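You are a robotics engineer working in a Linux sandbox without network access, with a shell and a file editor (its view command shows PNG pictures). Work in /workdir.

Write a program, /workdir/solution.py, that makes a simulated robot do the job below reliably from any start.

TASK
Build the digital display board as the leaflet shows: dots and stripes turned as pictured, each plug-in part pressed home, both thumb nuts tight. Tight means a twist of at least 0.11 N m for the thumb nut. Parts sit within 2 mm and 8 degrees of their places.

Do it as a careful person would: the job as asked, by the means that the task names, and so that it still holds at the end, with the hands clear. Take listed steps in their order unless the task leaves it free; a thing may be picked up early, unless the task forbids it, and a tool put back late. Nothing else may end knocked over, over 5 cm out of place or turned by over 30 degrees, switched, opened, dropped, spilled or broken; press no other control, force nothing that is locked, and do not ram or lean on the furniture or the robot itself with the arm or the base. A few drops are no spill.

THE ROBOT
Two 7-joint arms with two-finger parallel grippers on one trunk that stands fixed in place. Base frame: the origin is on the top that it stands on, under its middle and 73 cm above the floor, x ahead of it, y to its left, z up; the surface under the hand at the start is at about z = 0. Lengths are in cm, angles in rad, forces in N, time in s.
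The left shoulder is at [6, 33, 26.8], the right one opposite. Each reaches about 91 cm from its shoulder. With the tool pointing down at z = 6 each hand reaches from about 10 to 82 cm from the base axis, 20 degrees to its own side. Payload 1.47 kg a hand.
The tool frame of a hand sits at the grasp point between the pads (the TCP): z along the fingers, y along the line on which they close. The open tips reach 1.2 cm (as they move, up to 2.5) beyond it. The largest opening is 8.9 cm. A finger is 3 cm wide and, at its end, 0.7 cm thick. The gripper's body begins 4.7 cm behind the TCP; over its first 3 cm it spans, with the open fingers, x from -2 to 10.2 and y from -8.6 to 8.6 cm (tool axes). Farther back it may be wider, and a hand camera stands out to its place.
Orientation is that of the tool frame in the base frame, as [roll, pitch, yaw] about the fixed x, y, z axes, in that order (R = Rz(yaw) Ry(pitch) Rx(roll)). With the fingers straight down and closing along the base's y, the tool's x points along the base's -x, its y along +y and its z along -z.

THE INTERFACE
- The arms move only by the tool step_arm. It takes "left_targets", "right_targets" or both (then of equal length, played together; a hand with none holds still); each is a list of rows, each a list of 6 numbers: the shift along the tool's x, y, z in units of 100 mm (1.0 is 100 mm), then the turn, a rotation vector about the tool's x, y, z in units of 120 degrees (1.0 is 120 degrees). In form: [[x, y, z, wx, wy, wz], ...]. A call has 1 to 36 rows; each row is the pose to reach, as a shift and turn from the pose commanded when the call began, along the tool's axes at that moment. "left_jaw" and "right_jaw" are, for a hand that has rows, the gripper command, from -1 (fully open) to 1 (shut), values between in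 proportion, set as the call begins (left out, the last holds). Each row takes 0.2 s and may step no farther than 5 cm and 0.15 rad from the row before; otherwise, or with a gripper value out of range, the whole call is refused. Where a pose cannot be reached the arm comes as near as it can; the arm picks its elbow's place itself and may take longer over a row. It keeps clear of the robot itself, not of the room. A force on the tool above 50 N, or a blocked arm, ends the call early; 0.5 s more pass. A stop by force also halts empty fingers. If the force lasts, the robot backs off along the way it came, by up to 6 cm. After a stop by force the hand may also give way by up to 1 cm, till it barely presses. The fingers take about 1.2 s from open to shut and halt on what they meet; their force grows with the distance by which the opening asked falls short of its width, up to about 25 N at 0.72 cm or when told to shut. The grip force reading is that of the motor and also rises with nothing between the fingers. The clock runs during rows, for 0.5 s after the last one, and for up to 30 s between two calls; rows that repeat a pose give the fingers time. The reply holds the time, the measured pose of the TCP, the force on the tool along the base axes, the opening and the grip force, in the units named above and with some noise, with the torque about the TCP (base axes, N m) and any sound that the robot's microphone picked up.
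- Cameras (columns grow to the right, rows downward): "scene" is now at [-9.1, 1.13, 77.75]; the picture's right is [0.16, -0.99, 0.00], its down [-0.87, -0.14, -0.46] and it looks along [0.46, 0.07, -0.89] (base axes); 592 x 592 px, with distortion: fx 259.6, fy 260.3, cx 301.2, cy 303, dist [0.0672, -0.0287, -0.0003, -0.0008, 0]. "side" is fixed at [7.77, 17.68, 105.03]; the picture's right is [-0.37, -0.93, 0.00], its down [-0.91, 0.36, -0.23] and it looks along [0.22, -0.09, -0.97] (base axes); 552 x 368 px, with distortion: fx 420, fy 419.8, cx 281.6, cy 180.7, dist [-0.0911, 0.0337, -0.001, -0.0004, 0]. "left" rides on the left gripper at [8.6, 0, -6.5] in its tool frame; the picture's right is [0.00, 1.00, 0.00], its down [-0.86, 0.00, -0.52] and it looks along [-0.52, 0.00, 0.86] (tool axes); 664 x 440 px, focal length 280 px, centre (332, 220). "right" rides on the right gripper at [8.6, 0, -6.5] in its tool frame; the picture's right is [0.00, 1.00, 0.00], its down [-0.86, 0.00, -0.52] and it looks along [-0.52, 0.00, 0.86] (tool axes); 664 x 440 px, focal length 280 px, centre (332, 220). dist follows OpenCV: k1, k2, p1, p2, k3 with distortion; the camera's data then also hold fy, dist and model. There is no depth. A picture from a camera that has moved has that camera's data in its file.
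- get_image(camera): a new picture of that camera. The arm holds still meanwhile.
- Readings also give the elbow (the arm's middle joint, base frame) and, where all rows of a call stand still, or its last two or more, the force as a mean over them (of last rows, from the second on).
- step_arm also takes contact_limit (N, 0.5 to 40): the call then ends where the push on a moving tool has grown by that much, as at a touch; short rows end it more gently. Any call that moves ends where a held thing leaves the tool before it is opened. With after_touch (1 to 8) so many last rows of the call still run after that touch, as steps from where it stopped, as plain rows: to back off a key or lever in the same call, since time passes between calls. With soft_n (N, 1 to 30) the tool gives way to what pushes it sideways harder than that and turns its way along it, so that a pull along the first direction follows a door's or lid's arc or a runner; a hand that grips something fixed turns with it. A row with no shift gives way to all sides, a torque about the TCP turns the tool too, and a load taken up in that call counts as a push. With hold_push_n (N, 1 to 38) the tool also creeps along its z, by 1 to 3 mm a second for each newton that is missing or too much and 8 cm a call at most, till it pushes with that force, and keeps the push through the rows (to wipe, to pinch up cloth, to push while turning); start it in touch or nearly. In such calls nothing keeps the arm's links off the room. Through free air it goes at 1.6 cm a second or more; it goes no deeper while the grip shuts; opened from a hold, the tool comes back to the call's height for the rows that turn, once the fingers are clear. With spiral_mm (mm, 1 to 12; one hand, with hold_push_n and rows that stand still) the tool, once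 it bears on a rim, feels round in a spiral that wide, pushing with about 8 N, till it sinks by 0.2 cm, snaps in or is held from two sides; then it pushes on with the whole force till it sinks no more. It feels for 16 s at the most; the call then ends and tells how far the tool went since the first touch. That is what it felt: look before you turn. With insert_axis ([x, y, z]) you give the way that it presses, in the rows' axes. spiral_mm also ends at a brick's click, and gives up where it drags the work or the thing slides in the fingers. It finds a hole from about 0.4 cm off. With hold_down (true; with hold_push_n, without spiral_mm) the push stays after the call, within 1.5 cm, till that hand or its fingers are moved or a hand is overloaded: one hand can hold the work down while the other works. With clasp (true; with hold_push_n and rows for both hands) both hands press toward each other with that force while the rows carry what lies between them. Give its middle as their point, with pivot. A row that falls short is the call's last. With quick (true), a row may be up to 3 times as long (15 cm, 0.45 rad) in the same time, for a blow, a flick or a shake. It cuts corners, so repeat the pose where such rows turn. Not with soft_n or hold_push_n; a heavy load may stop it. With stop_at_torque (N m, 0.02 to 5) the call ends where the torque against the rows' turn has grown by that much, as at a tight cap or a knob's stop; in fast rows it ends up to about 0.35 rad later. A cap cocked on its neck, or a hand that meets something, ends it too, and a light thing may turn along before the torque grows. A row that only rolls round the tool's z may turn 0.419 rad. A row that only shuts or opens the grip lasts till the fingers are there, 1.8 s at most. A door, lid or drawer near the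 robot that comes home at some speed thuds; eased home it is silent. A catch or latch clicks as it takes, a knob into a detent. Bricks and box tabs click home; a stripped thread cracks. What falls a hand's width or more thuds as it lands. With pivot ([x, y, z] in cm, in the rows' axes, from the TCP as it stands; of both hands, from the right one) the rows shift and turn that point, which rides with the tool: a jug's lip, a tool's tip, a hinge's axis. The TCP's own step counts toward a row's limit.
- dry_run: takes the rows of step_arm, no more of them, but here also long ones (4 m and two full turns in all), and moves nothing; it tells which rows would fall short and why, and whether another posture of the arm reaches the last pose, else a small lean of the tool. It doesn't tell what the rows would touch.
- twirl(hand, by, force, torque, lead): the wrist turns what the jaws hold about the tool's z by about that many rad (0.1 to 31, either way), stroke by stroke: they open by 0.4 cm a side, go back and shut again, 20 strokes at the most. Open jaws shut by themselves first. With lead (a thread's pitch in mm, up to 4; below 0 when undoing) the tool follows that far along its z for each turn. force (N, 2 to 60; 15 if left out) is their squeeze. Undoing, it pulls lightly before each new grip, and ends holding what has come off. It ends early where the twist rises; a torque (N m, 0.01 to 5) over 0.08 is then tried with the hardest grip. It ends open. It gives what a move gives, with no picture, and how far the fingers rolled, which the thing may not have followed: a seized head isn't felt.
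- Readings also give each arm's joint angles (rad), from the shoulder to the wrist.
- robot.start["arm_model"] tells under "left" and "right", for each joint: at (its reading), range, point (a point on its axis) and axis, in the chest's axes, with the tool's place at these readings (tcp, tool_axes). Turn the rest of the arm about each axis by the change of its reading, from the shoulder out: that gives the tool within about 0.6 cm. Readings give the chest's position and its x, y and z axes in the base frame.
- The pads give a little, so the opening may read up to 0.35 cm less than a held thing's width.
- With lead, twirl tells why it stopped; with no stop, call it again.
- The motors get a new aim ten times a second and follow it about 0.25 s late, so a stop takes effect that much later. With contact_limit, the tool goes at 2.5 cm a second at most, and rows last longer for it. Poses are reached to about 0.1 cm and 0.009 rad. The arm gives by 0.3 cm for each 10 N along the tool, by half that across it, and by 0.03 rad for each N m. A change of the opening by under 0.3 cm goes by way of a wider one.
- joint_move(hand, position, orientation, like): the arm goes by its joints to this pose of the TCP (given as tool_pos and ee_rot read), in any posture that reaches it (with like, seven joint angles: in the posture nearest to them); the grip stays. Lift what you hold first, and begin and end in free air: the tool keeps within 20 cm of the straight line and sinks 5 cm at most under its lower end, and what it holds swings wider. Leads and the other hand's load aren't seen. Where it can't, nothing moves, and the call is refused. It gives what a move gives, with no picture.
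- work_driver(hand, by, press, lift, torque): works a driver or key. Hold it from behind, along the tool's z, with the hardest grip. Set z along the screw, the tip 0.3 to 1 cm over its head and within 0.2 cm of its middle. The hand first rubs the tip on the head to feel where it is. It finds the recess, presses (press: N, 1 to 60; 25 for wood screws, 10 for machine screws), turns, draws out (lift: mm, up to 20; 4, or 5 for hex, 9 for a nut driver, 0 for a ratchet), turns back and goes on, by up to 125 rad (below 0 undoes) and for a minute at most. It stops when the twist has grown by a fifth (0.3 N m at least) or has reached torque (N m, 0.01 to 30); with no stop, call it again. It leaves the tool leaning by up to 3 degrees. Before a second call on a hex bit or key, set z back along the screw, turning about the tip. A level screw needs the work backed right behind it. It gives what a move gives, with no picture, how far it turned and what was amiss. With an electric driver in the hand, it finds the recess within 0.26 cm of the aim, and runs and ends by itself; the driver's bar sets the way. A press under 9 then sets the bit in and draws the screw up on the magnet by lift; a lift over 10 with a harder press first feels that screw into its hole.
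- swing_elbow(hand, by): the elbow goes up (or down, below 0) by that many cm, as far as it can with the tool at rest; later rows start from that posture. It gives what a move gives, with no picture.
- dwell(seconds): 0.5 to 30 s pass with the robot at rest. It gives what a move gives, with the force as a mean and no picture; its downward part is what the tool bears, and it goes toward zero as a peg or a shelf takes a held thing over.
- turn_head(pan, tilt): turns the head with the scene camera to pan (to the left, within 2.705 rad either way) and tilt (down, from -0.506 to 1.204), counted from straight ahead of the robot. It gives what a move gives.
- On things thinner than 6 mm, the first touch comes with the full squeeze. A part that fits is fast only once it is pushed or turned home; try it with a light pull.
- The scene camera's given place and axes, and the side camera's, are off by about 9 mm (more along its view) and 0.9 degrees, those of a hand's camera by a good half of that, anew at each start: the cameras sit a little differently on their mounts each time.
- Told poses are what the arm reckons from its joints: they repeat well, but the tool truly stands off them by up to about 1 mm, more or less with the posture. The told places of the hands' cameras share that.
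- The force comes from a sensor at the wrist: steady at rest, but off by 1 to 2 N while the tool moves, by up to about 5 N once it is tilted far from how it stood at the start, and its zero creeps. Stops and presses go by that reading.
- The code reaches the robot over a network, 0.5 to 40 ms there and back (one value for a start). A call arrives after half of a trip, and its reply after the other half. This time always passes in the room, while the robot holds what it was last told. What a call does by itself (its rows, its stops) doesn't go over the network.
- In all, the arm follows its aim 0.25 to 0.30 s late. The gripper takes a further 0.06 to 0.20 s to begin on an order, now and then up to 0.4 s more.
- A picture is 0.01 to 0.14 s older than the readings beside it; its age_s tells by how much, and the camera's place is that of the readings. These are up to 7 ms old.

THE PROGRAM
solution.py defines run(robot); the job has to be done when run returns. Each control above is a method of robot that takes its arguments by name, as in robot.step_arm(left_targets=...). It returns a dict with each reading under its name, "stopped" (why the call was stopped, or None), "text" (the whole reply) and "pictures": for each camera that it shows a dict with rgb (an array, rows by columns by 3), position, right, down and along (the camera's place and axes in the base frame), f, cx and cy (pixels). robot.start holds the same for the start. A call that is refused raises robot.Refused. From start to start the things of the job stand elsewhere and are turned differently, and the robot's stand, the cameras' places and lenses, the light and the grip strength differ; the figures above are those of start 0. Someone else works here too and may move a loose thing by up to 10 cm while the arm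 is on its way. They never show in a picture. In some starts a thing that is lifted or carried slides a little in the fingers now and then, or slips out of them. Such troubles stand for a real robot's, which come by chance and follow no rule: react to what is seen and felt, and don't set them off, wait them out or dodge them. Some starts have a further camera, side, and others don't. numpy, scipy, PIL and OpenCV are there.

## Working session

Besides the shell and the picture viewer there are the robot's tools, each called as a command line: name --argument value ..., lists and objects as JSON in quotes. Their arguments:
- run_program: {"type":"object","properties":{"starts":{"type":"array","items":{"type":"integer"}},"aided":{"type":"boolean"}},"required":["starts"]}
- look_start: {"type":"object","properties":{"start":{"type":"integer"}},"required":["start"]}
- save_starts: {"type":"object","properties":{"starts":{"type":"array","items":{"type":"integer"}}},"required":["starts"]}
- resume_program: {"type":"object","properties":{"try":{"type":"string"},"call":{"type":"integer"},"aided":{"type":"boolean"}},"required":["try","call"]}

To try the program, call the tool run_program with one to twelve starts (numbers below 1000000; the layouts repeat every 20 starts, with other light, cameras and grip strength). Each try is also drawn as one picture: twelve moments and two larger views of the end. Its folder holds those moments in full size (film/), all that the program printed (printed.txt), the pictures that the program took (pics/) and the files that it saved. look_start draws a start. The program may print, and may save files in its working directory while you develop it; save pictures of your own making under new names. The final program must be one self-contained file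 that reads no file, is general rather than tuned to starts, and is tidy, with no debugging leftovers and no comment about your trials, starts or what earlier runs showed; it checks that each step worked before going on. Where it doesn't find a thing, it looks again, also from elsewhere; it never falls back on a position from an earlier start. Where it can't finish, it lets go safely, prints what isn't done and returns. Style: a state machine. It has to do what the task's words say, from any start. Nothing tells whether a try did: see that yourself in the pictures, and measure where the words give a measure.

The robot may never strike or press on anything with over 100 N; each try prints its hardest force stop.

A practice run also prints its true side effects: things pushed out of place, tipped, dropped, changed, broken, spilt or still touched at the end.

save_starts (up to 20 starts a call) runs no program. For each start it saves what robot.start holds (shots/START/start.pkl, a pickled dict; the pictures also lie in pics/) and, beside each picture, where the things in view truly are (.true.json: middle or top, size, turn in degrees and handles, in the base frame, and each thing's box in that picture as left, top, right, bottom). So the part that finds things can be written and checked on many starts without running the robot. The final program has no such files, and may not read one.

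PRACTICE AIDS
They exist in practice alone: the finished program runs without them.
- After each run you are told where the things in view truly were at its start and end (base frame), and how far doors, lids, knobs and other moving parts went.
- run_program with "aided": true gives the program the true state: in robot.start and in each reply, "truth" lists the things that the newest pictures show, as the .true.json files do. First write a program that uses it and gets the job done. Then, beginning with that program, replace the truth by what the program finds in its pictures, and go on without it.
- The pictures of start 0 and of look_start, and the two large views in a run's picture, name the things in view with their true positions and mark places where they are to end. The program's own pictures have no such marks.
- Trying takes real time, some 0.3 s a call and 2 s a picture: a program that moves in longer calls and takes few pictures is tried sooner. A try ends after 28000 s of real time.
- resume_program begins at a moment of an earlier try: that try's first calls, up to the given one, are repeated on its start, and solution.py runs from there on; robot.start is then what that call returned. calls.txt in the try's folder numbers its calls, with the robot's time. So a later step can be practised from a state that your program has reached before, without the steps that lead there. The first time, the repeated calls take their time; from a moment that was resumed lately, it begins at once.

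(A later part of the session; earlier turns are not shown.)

```bash
cd /workdir && cat src/l_job.py
```

```text
# ----------------------------------------------------------------------------
# The job, as a state machine
# ----------------------------------------------------------------------------

MOST_SETBACKS, MOST_MOVES = 10, 12
NUT_TORQUE, THREAD_PITCH = 0.16, 0.07


class State(Enum):
    FIND_BOARD = auto()
    CALIBRATE = auto()
    SURVEY = auto()
    CHOOSE = auto()
    SEARCH = auto()
    INSPECT = auto()
    PLAN = auto()
    PICK = auto()
    SET_DOWN = auto()
    SEAT = auto()
    VERIFY = auto()
    PRESS = auto()
    TIGHTEN = auto()
    FINAL_CHECK = auto()
    RECOVER = auto()
    FINISH = auto()
    DONE = auto()


class Job:
    """Each state is the method of its name, which does one step, checks it and gives the next state."""

    def __init__(self, robot):
        self.rig = Rig(robot)
        self.arms = list(self.rig.arms.values())
        self.table = None
        self.board_views = {}
        self.seat = self.part = self.move = None
        self.views, self.hints = [], []
        self.setbacks = self.moves = 0
        self.snapped = self.pressed = False
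        self.tight = set()

    def run(self, state=State.FIND_BOARD):
        while state is not State.DONE:
            state = self.step(state)

    def step(self, state):
        try:
            return getattr(self, f"on_{state.name.lower()}")()
        except (Trouble, self.rig.robot.Refused) as trouble:
            print(f"{self.seat.label if self.seat else 'setting up'}: {trouble}")
            self.setbacks += 1
            if isinstance(trouble, Slipped):
                self.hints.append(trouble.place)
            if state is State.FINISH:
                return State.DONE
            return State.RECOVER if self.setbacks < MOST_SETBACKS else State.FINISH

    # -- helpers

    def park(self, arm):
        y = min(39, self.table.board[1, 3] + 38) if arm.name == "left" else -42
        arm.park([pose([x, y, 26], downward(side)) for x in (26, 30) for side in (-30, 0, 30)])

    def use(self, arm):
        """Only one arm at a time is out over the table."""
        if self.rig.busy is arm.other:
            self.park(arm.other)
        self.rig.busy = arm
        return arm

    def look_at(self, point, arm=None, side=None, close=True):
        """Views of a point by the given arm, or else by the handier one."""
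        def distance(candidate):
            return np.linalg.norm(point - candidate.chain.shoulder) - 12 * (candidate is self.rig.busy)

        arm = arm or min(self.arms, key=distance)
        try:
            return look_at(self.use(arm), point, side, close)
        except NoWay:
            return look_at(self.use(arm.other), point, None, close)

    def update_room(self):
        board = self.table.board[:3, 3]
        anywhere = [pose([board[0] + 14, y, 0]) for y in (-42, 0, 42)]
        self.rig.room = room_shape(board, [self.table.fixtures[LEAFLET]] if LEAFLET in self.table.fixtures else anywhere)
        self.rig.relief = self.table.relief()

    def place_of(self, seat):
        return self.table.board @ seat.place

    def check_board(self, views):
        if self.table.adjust_fixture(BOARD, views) < 0.3 and not self.table.follow_fixture(BOARD, views):
            self.hints.append(None)
            raise Trouble("the board is not where it was")

    # -- getting to know the table

    def on_find_board(self):
        board = rough_board(self.rig.robot.start["pictures"].values())
        for pan, tilt in ((0, 1.0), (0.6, 1.0), (-0.6, 1.0), (0, 0.6)):
            if board is None:
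                self.rig.call("turn_head", pan=pan, tilt=tilt)
                board = rough_board([self.rig.robot.get_image(camera="scene")["pictures"]["scene"]])
        if board is None:
            raise Trouble("the board is not in sight")
        self.table = Table(board)
        self.update_room()
        self.rig.busy = self.rig.arms["right"]
        return State.CALIBRATE

    def on_calibrate(self):
        """Learn how a hand's camera sits, from four sides over the board."""
        arm = self.use(next(arm for arm in self.arms if arm not in self.board_views))
        place = self.table.board[:3, 3] + 10.5 * Z
        postures = arm.best_postures([pose(place, downward(0))])[0]
        if not len(postures):
            raise NoWay(f"the {arm.name} arm does not reach the board")
        sense = np.sign(arm.chain.frames(postures[:1])[0, 6, 2, :3] @ arm.chain.axes[6])
        sides = sorted(np.arange(0, 360, 90) + 35 * self.setbacks, key=lambda side: wrap(np.degrees(postures[0, 6]) + sense * side))
        views = []
        for side in sides:
            with suppress(NoWay):
                arm.travel(pose(place, downward(side)), width=FULL_OPENING * (side != sides[-1]))
                arm.stay(2)
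                views.append(arm.look())
        if len(views) < 3:
            raise NoWay(f"the {arm.name} hand can't turn over the board")
        for view in views:
            view.develop()
            view.expect([])
        board = self.table.board if self.board_views else seek(views, BOARD, range(-120, -59, 5))[0]
        board, share = calibrate(arm.camera, views, board)
        note("calibrated", round(share, 2), board[:2, 3].round(2), round(heading(board[:3, 0]), 2), np.median(arm.camera.casts, axis=0).round(2))
        if share < 0.45:
            arm.camera.error = np.eye(4)
            raise Trouble(f"the {arm.name} camera does not make out the board")
        self.table.fixtures[BOARD] = board
        self.board_views[arm] = views + self.sweep(arm)
        return State.SURVEY if len(self.board_views) == 2 else State.CALIBRATE

    def sweep(self, arm):
        """Views of the arm's half of the table."""
        x, y = self.table.board[:2, 3] + RANDOM.uniform(-3, 3, 2) * (self.seat is not None)
        views = []
        for ahead, aside in ((11, 7), (11, 22), (11, 37), (-11, 37), (-11, 22), (-11, 7)):
            point = [max(17, x + ahead), y + (aside if arm.name == "left" else -aside), 0]
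            with suppress(NoWay):
                arm.travel_to_any([[looking(point, 22, side, 25, 6)] for side in (-120, -90, -60, 60, 90, 120)], width=0)
                views.append(arm.look())
        return views

    def on_survey(self):
        """Map the whole table anew."""
        views = []
        for arm in sorted(self.arms, key=lambda arm: arm is not self.rig.busy):
            views += self.board_views[arm] or self.sweep(self.use(arm))
            self.board_views[arm] = []
        self.table.map(views)
        self.update_room()
        return State.CHOOSE

    # -- finding the next part

    def on_choose(self):
        seat = next((seat for seat in SEATS if seat not in self.table.seated or (seat.kind.name == "nut" and seat not in self.tight)), None)
        if seat is not self.seat:
            self.seat, self.setbacks, self.moves = seat, 0, 0
        if seat is None:
            return State.FINAL_CHECK
        if seat in self.table.seated:
            return State.TIGHTEN
        parts = [part for part in self.table.loose if part.kind is seat.kind]
        parts = [part for part in parts if part.belief > SURE] or parts
        if not parts or self.hints:
            return State.SEARCH
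        self.update_room()
        moves = [Planner(self.rig, self.table, part).to_seat(seat, self.arms) for part in parts]
        self.part, self.move = min(zip(parts, moves), key=lambda pair: pair[1].cost if pair[1] else MOST_COST + 1 / pair[0].belief)
        return State.INSPECT

    def on_search(self):
        """Look where something went missing, then closer at doubtful parts, then everywhere."""
        if self.hints:
            point = self.hints.pop()
            if point is None:
                return State.SURVEY
            views = self.look_at(point * [1, 1, 0], close=False)
            self.table.remap(views, point, 14)
            return State.CHOOSE
        doubtful = self.table.doubtful()
        if doubtful:
            self.part, self.move = doubtful[0], None
            return State.INSPECT
        self.hints.append(None)
        self.setbacks += 2
        raise Trouble(f"no {self.seat.kind.name} is in sight")

    def on_inspect(self):
        """Look closely at the part and at what lies next to it."""
        table, point = self.table, self.part.middle
        side = heading((self.move.start @ self.move.hold)[:3, 0]) if self.move else None
        self.views = self.look_at(point, self.move and self.move.arm, side)
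        for shape, _ in around(table.fixtures.items(), point, 2):
            if shape is not LEAFLET:
                table.adjust_fixture(shape, self.views)
        neighbours = [part for part in table.loose if part is not self.part and np.linalg.norm(part.middle - point) < 4.5]
        self.part = table.review(self.views, self.part, afresh=True)
        if not self.part:
            self.hints.append(point)
            raise Trouble("the part is not where it was seen")
        for part in neighbours:
            table.review(self.views, part)
        table.find_parts(self.views, plan_round(point, 5, 5))
        return State.PLAN if self.part.kind is self.seat.kind else State.CHOOSE

    def on_plan(self):
        """Find a way to the seat; failing that, make room."""
        self.update_room()
        self.moves += 1
        if self.moves > MOST_MOVES:
            return State.FINISH
        self.move = Planner(self.rig, self.table, self.part).next_move(self.seat, self.arms, FAIR_COST + 3 * (self.moves - 1))
        if self.move:
            return State.PICK
        points = np.array([self.part.middle, self.place_of(self.seat)[:3, 3]])
        gaps = {part: part.kind.shape.distance(apply(inv(part.pose), points)).min() for part in self.table.loose if part is not self.part}
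        for part in sorted(gaps, key=gaps.get):
            self.move = gaps[part] < 4 and Planner(self.rig, self.table, part).aside(self.arms)
            if self.move:
                self.part = part
                return State.PICK
        raise Trouble("there is no way to take hold of the part")

    # -- moving it

    def on_pick(self):
        move, kind, arm = self.move, self.part.kind, self.use(self.move.arm)
        grasp = move.start @ move.hold
        arm.approach(shifted(grasp, HOVER * way_out(grasp)), [grasp], move.width + 2 * move.gap)
        view = arm.look()
        start = self.table.track(self.part, move.start, view, [other for other in self.views if other.camera is view.camera])
        if start is None:
            self.setbacks += 1
            return State.INSPECT if self.setbacks < MOST_SETBACKS else State.FINISH
        grasp = start @ move.hold
        arm.glide(shifted(grasp, 1.5 * way_out(grasp)), grasp, step=0.3, rest=1, contact_limit=4)
        if np.linalg.norm(arm.pose[:3, 3] - grasp[:3, 3]) > 0.3:
            raise Trouble("the fingers met something on their way down")
        arm.stay(2, width=0)
        if not arm.holds(move.width):
            raise Trouble(f"the fingers shut to {arm.opening:.1f} cm instead of {move.width:.1f}")
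        move.hold = move.hold @ pose((inv(grasp) @ arm.pose)[:3, 3] * [1, 0, 1])
        arm.held, arm.held_width = (kind, inv(move.hold)), move.width
        self.table.loose.remove(self.part)
        arm.glide(shifted(arm.aim, 1.0 * Z), shifted(arm.aim, 2.5 * Z), step=0.5)
        if kind.name == "buzzer" and start[2, 2] > 0.9:
            arm.rise()
            turn, plain = pin_turn(arm.look(), kind, arm.pose @ inv(move.hold))
            note("pins", turn, round(plain, 2))
            if plain > 0.3 and abs(turn) > 8:
                move.hold = pose(R=rot(Z, -turn)) @ move.hold
                arm.held = kind, inv(move.hold)
                self.move = Planner(self.rig, self.table, self.part).carry_on(move, self.seat)
                if not self.move:
                    self.move = move
                    raise Trouble("the pins point the wrong way for this grip")
        return State.SEAT if self.move.seats else State.SET_DOWN

    def on_set_down(self):
        move, arm, kind = self.move, self.move.arm, self.part.kind
        T = move.goal @ move.hold
        arm.approach(shifted(T, 0.5 * Z), [T])
        drop = apply(move.goal, kind.shape.corners)[:, 2].min()
        sink(arm, arm.aim, 0.5 + 0.1 * (drop < 0.1), 2)
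        self.table.loose.append(replace(self.part, pose=shifted(move.goal, -drop * Z), leaning=False, inspected=False))
        let_go(arm, WIDE_GAP)
        return State.CHOOSE

    def on_seat(self):
        """Lower the part into its seat; if it stands on the rim, feel for the seat a little to each side."""
        move, arm, seat = self.move, self.move.arm, self.seat
        tool = inv(self.table.board) @ move.goal @ move.hold
        lift = max(0.0, (apply(inv(self.table.board) @ move.goal, seat.kind.middle) - apply(seat.place, seat.kind.middle))[2])
        above = seat.entry - lift + 0.3
        arm.approach(shifted(self.table.board @ tool, (above + 0.3) * Z), [self.table.board @ tool])
        self.check_board([arm.look()])
        home = self.table.board @ tool
        across = unit(home[:3, 1] * [1, 1, 0])
        for ahead, aside in PROBES:
            start = shifted(home, above * Z + ahead * np.cross(across, Z) + aside * across)
            arm.glide(shifted(arm.aim, max(0, start[2, 3] - arm.aim[2, 3]) * Z), start, step=0.3, rest=1)
            self.snapped = sink(arm, start, above + (0 if lift > 0.1 else 0.15 + GIVE * seat.push), seat.push)
            short = arm.pose[2, 3] - home[2, 3]
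            note("push", ahead, aside, round(short, 2), self.snapped)
            if self.snapped or short < max(0.2, above - (0.65 if seat.snaps else 0.6)):
                self.table.loose.append(replace(self.part, pose=self.place_of(seat), leaning=True))
                self.part, self.pressed = self.table.loose[-1], False
                let_go(arm)
                return State.VERIFY
        raise Trouble("the part does not go in")

    def on_verify(self):
        seat, arm = self.seat, self.rig.busy
        views = [arm.look()]
        self.table.loose.remove(self.part)
        self.check_board(views)
        shown = self.table.shows(views, seat.kind, self.place_of(seat))
        if not (self.snapped if seat.snaps else shown):
            views = self.look_at(apply(self.place_of(seat), seat.kind.middle), arm)
            self.check_board(views)
            self.table.loose.append(self.part)
            self.part = self.table.review(views, self.part)
            if not self.part:
                self.hints.append(self.place_of(seat)[:3, 3])
                raise Trouble("the part is not in its seat")
            shift, turn = misfit(self.part, self.place_of(seat))
            note("misfit", shift.round(2), round(turn), round(self.part.belief, 1))
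            if self.part.kind is not seat.kind or np.hypot(*shift[:2]) > 0.25 or turn > 15:
                raise Trouble("the part lies askew")
            if shift[2] > 0.18 or (seat.snaps and not self.pressed):
                return State.PRESS
            self.table.loose.remove(self.part)
        self.table.seated[seat] = seat.place
        return State.CHOOSE

    def on_press(self):
        """Push a part that stands proud home with the shut fingertips."""
        self.setbacks += 1
        if self.setbacks > MOST_SETBACKS / 2:
            raise Trouble("the part does not go home")
        arm, seat, relief = self.rig.busy, self.seat, self.table.relief(without=[self.part])
        top = np.r_[self.part.middle[:2], apply(self.place_of(seat), seat.kind.shape.corners)[:, 2].max() + fingertip(0)]
        tools = [pose(top, downward(side)) for side in range(0, 360, 30)]
        costs = [crowding(T[:3, :3], [top], 0, 0, relief, self.rig.room)[0] + arm.reach_cost(T) for T in tools]
        if not np.isfinite(min(costs)):
            raise NoWay("there is no room to press the part")
        T, above = tools[np.argmin(costs)], seat.entry + 0.4
        arm.approach(shifted(T, above * Z), [T], 0)
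        force = seat.push + 4
        self.snapped = sink(arm, arm.aim, above + 0.15 + GIVE * force, force)
        arm.glide(shifted(arm.aim, 2.5 * Z), width=2.5, rest=1)
        self.part.pose, self.pressed = self.place_of(seat), True
        return State.VERIFY

    def on_tighten(self):
        """Turn a nut down until the twist at the wrist rises to the torque asked for."""
        seat, table, kind = self.seat, self.table, self.seat.kind
        width, foot = kind.size[0], table.seated[seat][2, 3]

        def tool(R):
            return pose(self.place_of(seat)[:3, 3] * [1, 1, 0] + (foot + 0.17 + fingertip(width)) * Z, R)

        options = [(arm.reach_cost(tool(downward(side))) + (arm is not self.rig.busy), arm, side) for arm in self.arms for side in range(0, 360, 45)]
        _, arm, side = min(options, key=lambda option: option[0])
        self.use(arm).approach(shifted(tool(downward(side)), HOVER * Z), [tool(downward(side))], width + 1.0)
        self.check_board([arm.look()])
        for _ in range(5):
            T = tool(downward(heading(arm.pose[:3, 0])))
            arm.glide(T, step=0.3, rest=1, contact_limit=5)
            if np.linalg.norm(arm.pose[:3, 3] - T[:3, 3]) > 0.3:
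                raise Trouble("the fingers met something beside the nut")
            reply = self.rig.call("twirl", hand=arm.name, by=31, lead=10 * THREAD_PITCH, torque=NUT_TORQUE)
            arm.aim = arm.pose
            rolled = re.search(r"fingers rolled: (-?[\d.]+)", reply["text"])
            foot = max(TIGHT_NUT, foot - (abs(float(rolled[1])) if rolled else 0) * THREAD_PITCH / (2 * np.pi))
            table.seated[seat] = shifted(seat.place, (foot - seat.place[2, 3]) * Z)
            if reply["stopped"]:
                break
        arm.glide(shifted(arm.aim, 3 * Z), step=0.7, rest=1)
        views = [arm.look()]
        self.check_board(views)
        down = shifted(seat.place, (TIGHT_NUT - seat.place[2, 3]) * Z)
        del table.seated[seat]
        seen = table.shows(views, kind, table.board @ down)
        table.seated[seat] = down if seen else shifted(seat.place, (foot - seat.place[2, 3]) * Z)
        if "torque" not in (reply["stopped"] or "") or not seen:
            raise Trouble(f"the nut is not tight yet ({reply['stopped']})")
        self.tight.add(seat)
        return State.CHOOSE

    def on_final_check(self):
        return State.FINISH

    # -- when something goes wrong, and at the end

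    def on_recover(self):
        """Put down what is held and get clear, then take stock."""
        arm = self.rig.busy
        if arm and arm.held and arm.holds(arm.held_width):
            self.move = Planner(self.rig, self.table, self.part).carry_on(self.move, None)
            if self.move:
                return State.SET_DOWN
            self.hints.append(arm.pose[:3, 3])
        if arm:
            arm.aim = arm.pose
            if arm.held or arm.headroom(arm.pose) < -0.2:
                let_go(arm, rise=1.5)
            arm.rise()
        return State.FIND_BOARD if not self.table else State.CALIBRATE if len(self.board_views) < 2 else State.CHOOSE

    def on_finish(self):
        left = [seat.label for seat in SEATS if not self.table or seat not in self.table.seated or (seat.kind.name == "nut" and seat not in self.tight)]
        print("Not done: " + ", ".join(left) if left else "The board is built.")
        arm = self.rig.busy
        if arm and self.on_recover() is State.SET_DOWN:
            self.on_set_down()
        if arm:
            self.park(arm)
        return State.DONE


def note(*words):
    pass


def run(robot):
    cv2.setNumThreads(1)
    Job(robot).run()
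```

```bash
cd /workdir && cat src/a_geom.py src/b_kin.py src/c_solid.py
```

```text
import re
from contextlib import suppress
from dataclasses import dataclass, replace
from enum import Enum, auto

import cv2
import numpy as np
from scipy.spatial import ConvexHull
from scipy.spatial.distance import cdist
from scipy.spatial.transform import Rotation

# ----------------------------------------------------------------------------
# Geometry. Lengths are in cm, poses are 4 x 4 matrices in the base frame.
# ----------------------------------------------------------------------------

X, Y, Z = np.eye(3)


def unit(v):
    v = np.asarray(v, float)
    return v / np.maximum(np.linalg.norm(v, axis=-1, keepdims=True), 1e-12)


def rot(axis, degrees):
    return Rotation.from_rotvec(np.radians(degrees) * unit(axis)).as_matrix()


def pose(p=(0, 0, 0), R=None):
    T = np.eye(4)
    T[:3, 3] = p
    if R is not None:
        T[:3, :3] = R
    return T


def inv(T):
    return pose(-T[:3, :3].T @ T[:3, 3], T[:3, :3].T)


def apply(T, points):
    return np.asarray(points, float) @ T[:3, :3].T + T[:3, 3]


def shifted(T, by):
    return pose(T[:3, 3] + by, T[:3, :3])


def twist(v):
    """The pose of a shift v[:3] and a rotation vector v[3:]."""
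    return pose(v[:3], cv2.Rodrigues(np.array(v[3:6], float))[0])


def rotvec(R):
    return Rotation.from_matrix(R).as_rotvec()


def angle_between(a, b):
    return float(np.degrees(np.arccos(np.clip(unit(a) @ unit(b), -1, 1))))


def heading(v):
    return float(np.degrees(np.arctan2(v[1], v[0])))


def wrap(degrees, period=360):
    return (degrees + period / 2) % period - period / 2


def downward(side, lean=0.0):
    """Tool axes with the camera toward the heading `side`, raised by `lean` degrees."""
    return rot(Z, side) @ rot(Y, -lean) @ np.diag([1.0, -1.0, -1.0])

# ----------------------------------------------------------------------------
# Arm kinematics
# ----------------------------------------------------------------------------


class Chain:
    """One arm's joints, from the model that the robot tells."""

    def __init__(self, model, chest):
        self.at = np.array(model["at"])
        self.low, self.high = np.array(model["range"]).T
        self.points = np.array(model["point"]) + chest
        self.axes = unit(model["axis"])
        self.tool = pose(np.array(model["tcp"]) + chest, Rotation.from_matrix(np.array(model["tool_axes"]).T).as_matrix())
        self.shoulder = self.points[0]
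        self.sense = np.sign(self.axes[0, 2])
        self.balls = self._balls()

    def _balls(self):
        """Spheres round the links: (joint that carries it, centre at the model's readings, radius)."""
        upright = self.frames(np.zeros((1, 7)))[0]
        outline = [(1, 0, 0, 6, 6), (1, 0, 9, 4, 6), (2, 0, 18, 0, 6), (2, 5.2, 29.3, 3, 6), (3, 5.2, 29.3, 6.5, 5),
                   (3, -2.5, 31, 5, 5), (3, -2.5, 39, 2, 5), (4, -2.5, 47, 0, 5), (4, -2.5, 55, 3, 5),
                   (4, -2.5, 63.5, 4, 5), (5, -10, 63.5, 0, 5), (5, -10, 70, 0, 4.5)]
        return [(j, apply(inv(upright[j]), self.shoulder + [x, s * y, z]), r)
                for j, x, z, y, r in outline for s in ((1, -1) if y else (1,))]

    def frames(self, q):
        """For postures q (n x 7), how each link has moved from the model's readings."""
        out = np.empty((len(q), 7, 4, 4))
        T = np.eye(4)
        for j in range(7):
            K = np.cross(np.eye(3), self.axes[j])
            a = (q[:, j] - self.at[j])[:, None, None]
            step = np.tile(np.eye(4), (len(q), 1, 1))
            step[:, :3, :3] += np.sin(a) * K + (1 - np.cos(a)) * (K @ K)
            step[:, :3, 3] = self.points[j] - step[:, :3, :3] @ self.points[j]
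            out[:, j] = T = T @ step
        return out

    def tool_at(self, q):
        return self.frames(np.atleast_2d(q))[:, 6] @ self.tool

    def spheres(self, q):
        """Centres (n x k x 3) and radii (k) of the spheres round the links."""
        F = self.frames(np.atleast_2d(q))
        centres = np.stack([F[:, j, :3, :3] @ c + F[:, j, :3, 3] for j, c, _ in self.balls], 1)
        return centres, np.array([r for _, _, r in self.balls])

    def solve(self, targets, q, rounds=25):
        """Postures near q (n x 7) that reach the targets (n x 4 x 4), and which of them do."""
        q = np.array(q, float)
        for _ in range(rounds):
            F = self.frames(q)
            T = F[:, 6] @ self.tool
            error = np.hstack([(targets[:, :3, 3] - T[:, :3, 3]) / 30,
                               rotvec(targets[:, :3, :3] @ T[:, :3, :3].transpose(0, 2, 1))])
            size = np.linalg.norm(error, axis=1)
            if size.max() < 3e-4:
                break
            axes = np.einsum("njab,jb->nja", F[:, :, :3, :3], self.axes)
            points = np.einsum("njab,jb->nja", F[:, :, :3, :3], self.points) + F[:, :, :3, 3]
            J = np.concatenate([np.cross(axes, T[:, None, :3, 3] - points) / 30, axes], 2)
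            gain = np.linalg.solve(J.transpose(0, 2, 1) @ J + 1e-3 * np.eye(6), error[..., None])
            step = (J @ gain)[..., 0]
            q += step / np.maximum(1, np.abs(step).max(1, keepdims=True) / 0.5)
            q[:, :6] = np.clip(q[:, :6], self.low[:6], self.high[:6])
        q[:, 6] = wrap(q[:, 6], 2 * np.pi)
        return q, (size < 2e-3) & (self.slack(q) >= 0)

    def slack(self, q):
        """How far the postures are from the nearest joint limit."""
        return np.minimum(q - self.low, self.high - q).min(-1)

    def postures(self, target):
        """Postures that reach the target with the elbow swung to different sides."""
        flange = apply(target, [0, 0, -15]) - self.shoulder
        toward = np.arctan2(flange[1], flange[0])
        bend = np.interp(np.hypot(*flange[:2]), [20, 70], [-0.5, 0.8])
        seeds = [[self.sense * (toward - swing), bend, self.sense * swing, 2.6 - bend, 0, 0.6, 0]
                 for swing in (0, 0.4, -0.4, 0.8, -0.8, 1.3, -1.3)]
        seeds += [[self.sense * toward, bend, 0, 2.6 - bend, roll, 0.3, 0] for roll in (1.2, -1.2, 2.4, -2.4)]
        seeds = np.array(seeds)
        spin = (self.tool_at(seeds)[:, :3, :3].transpose(0, 2, 1) @ target[:3, :3])
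        seeds[:, 6] = self.sense * np.arctan2(spin[:, 1, 0] - spin[:, 0, 1], spin[:, 0, 0] + spin[:, 1, 1])
        q, good = self.solve(np.tile(target, (len(seeds), 1, 1)), seeds)
        return q[good]

# ----------------------------------------------------------------------------
# Shapes: convex solids with painted faces
# ----------------------------------------------------------------------------


@dataclass
class Solid:
    corners: np.ndarray
    faces: list
    paints: list
    flat: bool = False
    thin: bool = False

    def __post_init__(self):
        loops = [self.corners[f] for f in self.faces]
        self.normals = unit([np.cross(p, np.roll(p, -1, 0)).sum(0) for p in loops])
        self.offsets = np.array([n @ p[0] for n, p in zip(self.normals, loops)])

    def moved(self, T):
        return Solid(apply(T, self.corners), self.faces, self.paints, self.flat, self.thin)


def prism(outline, z0, z1, paint, top=None, bottom=None, **flags):
    """A convex outline drawn up from z0 to z1; `paint` is one for all sides, or a list."""
    outline = np.array(outline, float)
    n = len(outline)
    if np.sum(outline[:, 0] * np.roll(outline[:, 1], -1) - outline[:, 1] * np.roll(outline[:, 0], -1)) < 0:
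        outline = outline[::-1]
    sides = [paint] * n if isinstance(paint, str) else list(paint)
    corners = np.vstack([np.c_[outline, np.full(n, z0)], np.c_[outline, np.full(n, z1)]])
    faces = [[i, (i + 1) % n, (i + 1) % n + n, i + n] for i in range(n)] + [list(range(n, 2 * n)), list(range(n))[::-1]]
    return Solid(corners, faces, sides + [top or sides[0], bottom or sides[0]], **flags)


def oblong(x, y, length, width):
    return [(x + i * length / 2, y + j * width / 2) for i, j in ((-1, -1), (1, -1), (1, 1), (-1, 1))]


def circle(x, y, radius, n=24):
    a = (np.arange(n) + 0.5) * 2 * np.pi / n
    return np.c_[x + radius * np.cos(a), y + radius * np.sin(a)]


def mark(outline, z, paint):
    """Print on an upward face at the height z."""
    return prism(outline, z - 0.001, z + 0.008, paint, flat=True)


class Shape:
    """Solids with sample points along their edges and over their faces."""

    def __init__(self, solids, step=0.1):
        self.solids = solids
        bodies = [s for s in solids if not s.flat]
        self.corners = np.vstack([s.corners for s in bodies])
        self.centre = (self.corners.min(0) + self.corners.max(0)) / 2
        self.radius = np.linalg.norm(self.corners - self.centre, axis=1).max()
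        self.step = step
        self.plane_normals = np.vstack([s.normals for s in bodies])
        self.plane_offsets = np.concatenate([s.offsets for s in bodies])
        self.first_plane = np.cumsum([0] + [len(s.faces) for s in bodies[:-1]])
        self._edges = None
        self._skins = {}

    def distance(self, points):
        """A lower bound of the distance from points to the shape; below 0 inside it."""
        gaps = points @ self.plane_normals.T - self.plane_offsets
        return np.maximum.reduceat(gaps, self.first_plane, axis=-1).min(-1)

    def hides(self, points, eye, grow=-0.005):
        """Which of the points the shape hides from the eye."""
        gaps = (points @ self.plane_normals.T - self.plane_offsets - grow).astype(np.float32)
        rate = (self.plane_normals @ eye - self.plane_offsets - grow).astype(np.float32) - gaps
        rate[np.abs(rate) < 1e-6] = 1e-6
        t = -gaps / rate
        enter = np.maximum.reduceat(np.where(rate < 0, t, 0), self.first_plane, axis=1)
        leave = np.minimum.reduceat(np.where(rate > 0, t, 1), self.first_plane, axis=1)
        return (np.maximum(enter, 0) < leave).any(1)

    def in_drawing_order(self, eye):
        """The solids from the bottom up, and of those on one level the far ones first."""
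        return sorted(self.solids, key=lambda s: (s.flat, round(s.corners[:, 2].min(), 1), -np.linalg.norm(s.corners.mean(0) - eye)))

    @property
    def edges(self):
        """Points on the edges, with the step to the next, the normals and paints of the two faces, and which are print."""
        if self._edges is None:
            rows, paints, printed = [], [], []
            for s in self.solids:
                if s.thin:
                    continue
                owner = {(f[i - 1], f[i]): k for k, f in enumerate(s.faces) for i in range(len(f))}
                for (i, j), a in owner.items():
                    b, along = owner[j, i], s.corners[j] - s.corners[i]
                    length = np.linalg.norm(along)
                    if i < j and length > 0.015:
                        n = max(1, round(length / self.step))
                        for t in (np.arange(n) + 0.5) / n:
                            rows.append([s.corners[i] + t * along, along / n, s.normals[a], s.normals[b]])
                            paints.append([PAINTS.index(s.paints[a]), PAINTS.index(s.paints[b])])
                            printed.append(s.flat)
            self._edges = *np.array(rows).transpose(1, 0, 2), np.array(paints), np.array(printed)
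        return self._edges

    def skin(self, step):
        """Points over the outer faces, with their normals scaled by the area that they stand for, and their paints."""
        if step not in self._skins:
            points, areas, paints = [], [], []
            marks = [s for s in self.solids if s.flat]
            for s in self.solids:
                for face, normal, paint in zip(s.faces, s.normals, s.paints):
                    if s.flat and face is not s.faces[-2]:
                        continue
                    p, area = scatter(s.corners[face], normal, step)
                    keep = self.distance(p + 0.02 * normal) > 0
                    for m in marks:
                        if m is not s:
                            keep &= ((p + 0.004 * normal) @ m.normals.T - m.offsets).max(1) > 0
                    points += list(p[keep])
                    areas += [normal * area] * keep.sum()
                    paints += [PAINTS.index(paint)] * keep.sum()
            self._skins[step] = np.array(points, np.float32), np.array(areas, np.float32), np.array(paints)
        return self._skins[step]


def scatter(loop, normal, step):
    """Points spread evenly over a convex face, and the area of each."""
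    sides = np.roll(loop, -1, 0) - loop
    u = unit(sides[np.linalg.norm(sides, axis=1).argmax()])
    axes = np.array([u, np.cross(normal, u)])
    flat = (loop - loop[0]) @ axes.T
    low, span = flat.min(0), np.ptp(flat, axis=0)
    n = np.maximum(1, np.round(span / step)).astype(int)
    grid = low + (np.argwhere(np.ones(n)) + 0.5) * span / n
    points = loop[0] + grid @ axes
    inward = np.cross(normal, sides)
    points = points[(points @ inward.T >= np.sum(inward * loop, 1)).all(1)]
    return points, np.linalg.norm(np.cross(loop, np.roll(loop, -1, 0)).sum(0)) / 2 / max(len(points), 1)
```

```bash
cd /workdir && cat src/d_models.py
```

```text
# ----------------------------------------------------------------------------
# The kit, the fixtures and the hand
# ----------------------------------------------------------------------------

PIN = 0.55
PCB_TOP, SOCKET_TOP, TIGHT_NUT = 1.6, 2.2, 3.55
STUDS = {"left": -7.9, "right": 7.9}
FULL_OPENING = 8.89


@dataclass(eq=False)
class Kind:
    """A sort of part. Its frame stands at its foot; a round body has its axis along z."""

    name: str
    size: tuple
    solids: list
    pins: list = ()
    round: bool = False
    spins: int = 1
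    flips: bool = False

    def __post_init__(self):
        self.middle = np.array([0, 0, PIN * bool(self.pins) + self.size[2] / 2])
        self.half = np.array(self.size) / 2
        self.body = Shape(self.solids)
        self.shape = Shape(self.solids + list(self.pins))
        flips = [np.eye(3), rot(X, 180)][:1 + self.flips]
        self.same = [self.turned(rot(Z, 360 * i / self.spins) @ R) for i in range(self.spins) for R in flips]
        self.rests, self.firmness = self._rests()

    def turned(self, R):
        return pose(self.middle) @ pose(R=R) @ pose(-self.middle)

    def _rests(self):
        """The poses in which the part lies on a level surface with its middle above the origin, and how firmly."""
        rests, firmness = [], []
        corners = self.shape.corners - self.middle
        for facet in ConvexHull(corners).equations:
            up, height = -facet[:3], -facet[3]
            R = Rotation.align_vectors([Z], [up])[0].as_matrix()
            feet = (corners[corners @ up < 0.02 - height] @ R[:2].T).astype(np.float32)
            margin = cv2.pointPolygonTest(cv2.convexHull(feet), (0, 0), True)
            if self.round and abs(up[2]) < 0.05:
                up, R, margin = Y, rot(X, 90), 0.2 * self.size[2]
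            known = any(up @ (rest @ T)[2, :3] > 0.99 for rest in rests for T in self.same)
            if height < 2 and (margin > 0.145 * height or up[2] > 0.999) and not known:
                rests.append(pose(height * Z, R) @ pose(-self.middle))
                firmness.append(margin / height)
        return rests, firmness


def block(length, width, height, paint, top=None, x=0, y=0, z=0, **flags):
    return prism(oblong(x, y, length, width), z, z + height, paint, top, **flags)


def disc(diameter, height, paint, top=None, bottom=None, x=0, y=0, z=0, n=24):
    return prism(circle(x, y, diameter / 2, n), z, z + height, paint, top, bottom)


def dot(x, y, diameter, z, paint):
    return mark(circle(x, y, diameter / 2, 12), z, paint)


def combs(length, apart):
    return [block(length, 0.08, PIN, "pins", y=y, thin=True) for y in (-apart / 2, apart / 2)]


def legs(span, count=2):
    return [block(0.1, 0.1, PIN, "wire", x=x) for x in np.linspace(-span / 2, span / 2, count)]


def digit():
    top = PIN + 0.85
    bars = [oblong(0.11 * y - 0.065, y, 1.0, 0.26) for y in (-1.19, 0, 1.19)]
    bars += [[(x + 0.11 * b + a, b) for a, b in oblong(0, y, 0.26, 0.95)] for x in (-0.63, 0.52) for y in (-0.6, 0.6)]
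    marks = [mark(bar, top, "white") for bar in bars] + [dot(0.9, -1.24, 0.36, top, "red")]
    return Kind("digit", (2.5, 3.4, 0.85), [block(2.5, 3.4, 0.85, "grey", "face", z=PIN), *marks], combs(1.2, 2.54))


def colon():
    marks = [dot(0, y, 0.38, PIN + 0.85, "white") for y in (-0.6, 0.6)]
    return Kind("colon", (1.0, 3.4, 0.85), [block(1.0, 3.4, 0.85, "grey", "black", z=PIN), *marks], combs(0.45, 2.54), spins=2)


def chip(name, length, width, spot, text, rows):
    marks = [dot(*spot, 0.3, PIN + 0.45, "white"), mark(oblong(0.2, 0, text, 0.33), PIN + 0.45, "text")]
    return Kind(name, (length, width, 0.45), [block(length, width, 0.45, "black", z=PIN), *marks], combs(length - 0.35, rows))


def capacitor(name, diameter, height, paint, apart):
    sleeve = ["stripe" if abs(i - 13) <= 1 else paint for i in range(27)]
    marks = [dot(0, 0, 0.8 * diameter, PIN + height, "lid"), mark(oblong(-0.45 * diameter, 0, 0.1 * diameter, 0.32 * diameter), PIN + height, "stripe")]
    return Kind(name, (diameter, diameter, height), [disc(diameter, height, sleeve, z=PIN, n=27), *marks], legs(apart), round=True)


def ring(name, diameter, height, paint, top, hole):
    mouth = dot(0, 0, hole, height, "hole")
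    solids = [disc(diameter, height, paint, top, top), mouth, mouth.moved(pose(height * Z, rot(X, 180)))]
    return Kind(name, (diameter, diameter, height), solids, round=True, spins=24, flips=True)


def cap(paint):
    solids = [disc(1.28, 0.92, paint), dot(0, 0, 0.45, 0, "hole").moved(pose(R=rot(X, 180)))]
    return Kind(f"{paint} cap", (1.28, 1.28, 0.92), solids, round=True, spins=24)


def pane():
    outline = [(i * x, j * y) for i, j in ((1, 1), (-1, 1), (-1, -1), (1, -1)) for x, y in ((8.8, 1.85), (8.55, 2.1))[::i * j]]
    holes = [dot(x, 0, 0.48, 0.25, "hole") for x in (-7.9, 7.9)]
    return Kind("pane", (17.6, 4.2, 0.25), [prism(outline, 0, 0.25, "glass"), *holes], spins=2)


KINDS = {kind.name: kind for kind in [
    digit(), colon(), pane(), cap("red"), cap("yellow"),
    chip("long chip", 3.55, 1.5, (-1.37, -0.51), 1.5, 1.2),
    chip("short chip", 2.0, 1.0, (-0.58, -0.29), 1.0, 0.76),
    capacitor("blue capacitor", 1.3, 2.15, "blue", 0.5),
    capacitor("brown capacitor", 1.0, 1.55, "brown", 0.35),
    Kind("relay", (1.9, 1.5, 1.45), [block(1.9, 1.5, 1.45, "orange", z=PIN)], combs(1.25, 1.0), spins=2),
    Kind("buzzer", (1.6, 1.6, 0.95), [disc(1.6, 0.95, "black", z=PIN), dot(0, 0, 0.26, PIN + 0.95, "pit")], legs(0.65, 3),
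         round=True, spins=2),
    Kind("fuse", (0.62, 0.62, 3.2), [disc(0.62, 0.6, "metal", n=12), disc(0.58, 2.0, "white", z=0.6, n=12),
                                     disc(0.62, 0.6, "metal", z=2.6, n=12)], round=True, spins=24, flips=True),
    Kind("cell", (2.0, 2.0, 0.32), [disc(2.0, 0.32, "metal", "mirror", "mirror")], round=True, spins=24, flips=True),
    ring("spacer", 1.1, 1.7, "nylon", "white", 0.5),
    ring("nut", 1.8, 0.72, "knurl", "brass", 0.44),
]}


@dataclass(eq=False)
class Seat:
    """Where a part belongs in the board's frame: x runs to the right and y to the back."""

    label: str
    kind: Kind
    place: np.ndarray
    entry: float = PIN  # how far above its place the part first meets the board
    push: float = 14.0  # the force that sends it home, N
    snaps: bool = True
    drop: float = 0.0  # how far above its place it may be let go


def lying(name, x, y, z, R):
    """The pose of a part on its side, from its middle."""
    return pose([x, y, z], R) @ pose(-KINDS[name].middle)


def seat(label, name, x, y, z=SOCKET_TOP - PIN, R=None, **how):
    return Seat(label, KINDS[name], pose([x, y, z]) if R is None else lying(name, x, y, z, R), **how)


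SEATS = [
    *[seat(f"digit {i + 1}", "digit", x, 3.3) for i, x in enumerate((-5.1, -2.2, 2.2, 5.1))],
    seat("colon", "colon", 0, 3.3),
    seat("long chip", "long chip", -5.2, -1.2), seat("short chip", "short chip", -0.4, -1.2),
    seat("brown capacitor", "brown capacitor", 6.8, -1.2), seat("blue capacitor", "blue capacitor", 3.4, -1.2),
    seat("buzzer", "buzzer", -3.4, -4.3), seat("relay", "relay", -6.8, -4.3),
    seat("fuse", "fuse", 0.1, -4.3, 2.4, rot(Y, 90) @ rot(Z, 90), entry=0.5),
    seat("cell", "cell", 3.5, -4.3, 2.6, rot(X, 90), entry=0.9, push=4, snaps=False, drop=0.5),
    *[seat(f"{paint} cap", f"{paint} cap", x, -4.3, 2.05, entry=0.45, push=17) for paint, x in (("red", 6.1), ("yellow", 8.3))],
    *[seat(f"{side} spacer", "spacer", x, 3.3, PCB_TOP, entry=2.95, push=4, snaps=False, drop=1.0) for side, x in STUDS.items()],
    seat("pane", "pane", 0, 3.3, 3.3, entry=1.25, push=4, snaps=False),
    *[seat(f"{side} nut", "nut", x, 3.3, 3.9, entry=0.65, push=4, snaps=False) for side, x in STUDS.items()],
]

# Where the rack keeps parts, in its own frame.
HOMES = {"pane": pose([0, 4.2, 2]), "fuse": lying("fuse", 0.45, -4.8, 2, rot(Y, 90) @ rot(Z, 90)), "cell": lying("cell", 5.4, -4.8, 2, rot(X, 90))}


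def socket(x, y, length, width, slot, apart, foot=PCB_TOP, paint="black"):
    slots = [mark(oblong(x, y + dy, slot, 0.16), foot + 0.6, "pit") for dy in {-apart / 2, apart / 2}]
    return [block(length, width, 0.6, paint, x=x, y=y, z=foot), *slots]


def board_shape():
    solids = [block(23.35, 13.1, 0.5, "navy", y=0.15)]
    for i in (-1, 1):
        for j in (-1, 1):
            solids += [block(0.5, 1.7, 1.22, "navy", x=9.8 * i, y=0.15 + 5.7 * j, z=0.5),
                       block(1.2, 0.5, 1.22, "navy", x=8.95 * i, y=0.15 + 6.3 * j, z=0.5)]
        solids += [dot(10.8 * i, 0.15, 0.8, 0.5, "metal"), disc(0.36, 2.95, "metal", x=7.9 * i, y=3.3, z=PCB_TOP, n=8),
                   block(0.5, 0.9, 0.9, "metal", x=0.1 + i, y=-4.3, z=PCB_TOP, thin=True),
                   block(0.1, 0.6, 1.0, "metal", x=0.1 + 1.73 * i, y=-4.3, z=PCB_TOP, thin=True),
                   block(1.2, 1.2, 0.43, "black", x=7.2 + 1.1 * i, y=-4.3, z=PCB_TOP),
                   disc(0.4, 0.47, "metal", x=7.2 + 1.1 * i, y=-4.3, z=2.03, n=8)]
    solids += [block(19, 12, 0.16, "green", y=0.15, z=PCB_TOP - 0.16), block(2.6, 0.9, 0.9, "black", x=3.5, y=-4.3, z=PCB_TOP)]
    for row in [(x, 3.3, 2.3, 3.2, 1.32, 2.54) for x in (-5.1, -2.2, 2.2, 5.1)] + [
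            (0, 3.3, 1.0, 3.2, 0.56, 2.54), (-5.2, -1.2, 3.8, 1.8, 3.35, 1.2), (-0.4, -1.2, 2.2, 1.3, 1.75, 0.76),
            (3.4, -1.2, 1.3, 0.9, 0.65, 0), (6.8, -1.2, 1.1, 0.9, 0.49, 0), (-6.8, -4.3, 2.1, 1.7, 1.35, 1.0),
            (-3.4, -4.3, 1.5, 1.0, 0.9, 0)]:
        solids += socket(*row)
    return Shape(solids, 0.25)


def foam_shape():
    solids = [block(18, 13.6, 1.0, "pink")]
    for row in [(x, 4.0, 2.5, 3.4, 1.35, 2.54) for x in (-6.6, -2.2, 2.2, 6.6)] + [
            (-7.0, -2.6, 1.2, 3.4, 0.6, 2.54), (-2.0, -0.4, 4.0, 2.0, 3.4, 1.2), (2.8, -0.4, 1.5, 1.1, 0.7, 0),
            (6.8, -0.4, 1.3, 1.1, 0.55, 0), (-2.0, -4.4, 2.4, 1.5, 1.8, 0.76), (2.8, -4.4, 2.3, 1.9, 1.4, 1.0),
            (6.8, -4.4, 1.7, 1.2, 0.95, 0)]:
        solids += socket(*row, foot=1.0, paint="pink")
    return Shape(solids, 0.3)


def rack_shape():
    solids = [block(19, 13.6, 1.0, "pine"), block(2.9, 1.1, 0.8, "pine", x=5.4, y=-4.8, z=1)]
    for i in (-1, 1):
        solids += [block(0.75, 3.2, 1.0, "pine", x=5.5 * i, y=4.2, z=1), block(0.35, 1.25, 0.9, "pine", x=0.45 + i, y=-4.8, z=1),
                   disc(0.3, 0.8, "pine", x=-5.4 + 1.8 * i, y=-0.6, z=1, n=6)]
    return Shape(solids, 0.3)


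BOARD, FOAM, RACK = board_shape(), foam_shape(), rack_shape()
LEAFLET = Shape([prism([(0, 0), (22, 0), (22, 34), (20, 34)], -21, 21, "print").moved(pose(R=rot(X, 90)))], 0.5)
FULL_RACK = Shape(RACK.solids + [KINDS["pane"].solids[0].moved(HOMES["pane"])], 0.3)


# The camera mast and the columns of the arms.
STAND = Shape([disc(9.9, 5.5, "black", n=16), disc(7, 9, "black", n=12), block(20, 5.3, 2.6, "black", x=-2.7, z=8.1),
               disc(4, 75, "black", n=8).moved(pose([-0.5, 0, 10], rot(Y, -9))),
               *[disc(width, height, "paper", x=6, y=y, n=16) for y in (33, -33) for width, height in ((9.6, 20), (12.8, 1.2))]], 0.3)


def room_shape(board, leaflets):
    """What the arms keep clear of, from the board's place and the poses that the leaflet may have."""
    walls = [block(400, 100, 280, "paper", y=board[1] + 61.5 + 50, z=-80), block(100, 400, 280, "paper", x=board[0] + 39 + 50, z=-80)]
    return Shape(walls + STAND.solids + [solid.moved(T) for T in leaflets for solid in LEAFLET.solids])


# Spheres round the hand in the tool frame (x, y, z, radius); the last HAND_TIPS are the fingers.
HAND_BALLS = np.array([[0, 0, -13, 5], [0, 2.5, -8.5, 4], [0, -2.5, -8.5, 4], [0, 6, -5, 2.6], [0, -6, -5, 2.6],
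                       [8.9, 0, -6.8, 2.3], [6, 0, -10, 2.3], [0, 2.5, -2, 2.2], [0, -2.5, -2, 2.2], [0, 0, 0.8, 1.7]])
HAND_TIPS = 3


def fingertip(opening):
    """How far the fingers reach beyond the TCP."""
    return np.sqrt(5.5 ** 2 - (opening / 2 - 0.9) ** 2) - 3.03


def finger_solids(opening):
    """The plate, the rib and the links of both fingers, in the tool frame."""
    y, z = 0.51 * opening - 0.014, fingertip(opening)

    def rib(half, outline):
        return prism(outline, -half, half, "black").moved(pose(R=np.array([Y, Z, X]).T))

    plate = [(-1.6, z - 4.1), (-1.6, z - 0.23), (-1.37, z), (1.37, z), (1.6, z - 0.23), (1.6, z - 4.1)]
    finger = [prism(plate, -y - 0.62, -y, "black").moved(pose(R=rot(X, 90))),
              rib(0.8, oblong(y + 0.96, z - 2.4, 0.69, 2.48)),
              rib(2.3, [(y + 0.1, z - 4.4), (y + 0.7, z - 3.9), (y + 1.5, z - 4.2), (y + 1.6, z - 5.0), (2.7, -7.5), (0.3, -7.5)]),
              rib(1.1, [(y, z - 3.4), (y + 1.5, z - 3.4), (0.6 * y + 4.5, -5.5), (0.6 * y + 0.7, -5.5)])]
    return finger + [solid.moved(pose(R=rot(Z, 180))) for solid in finger]
```

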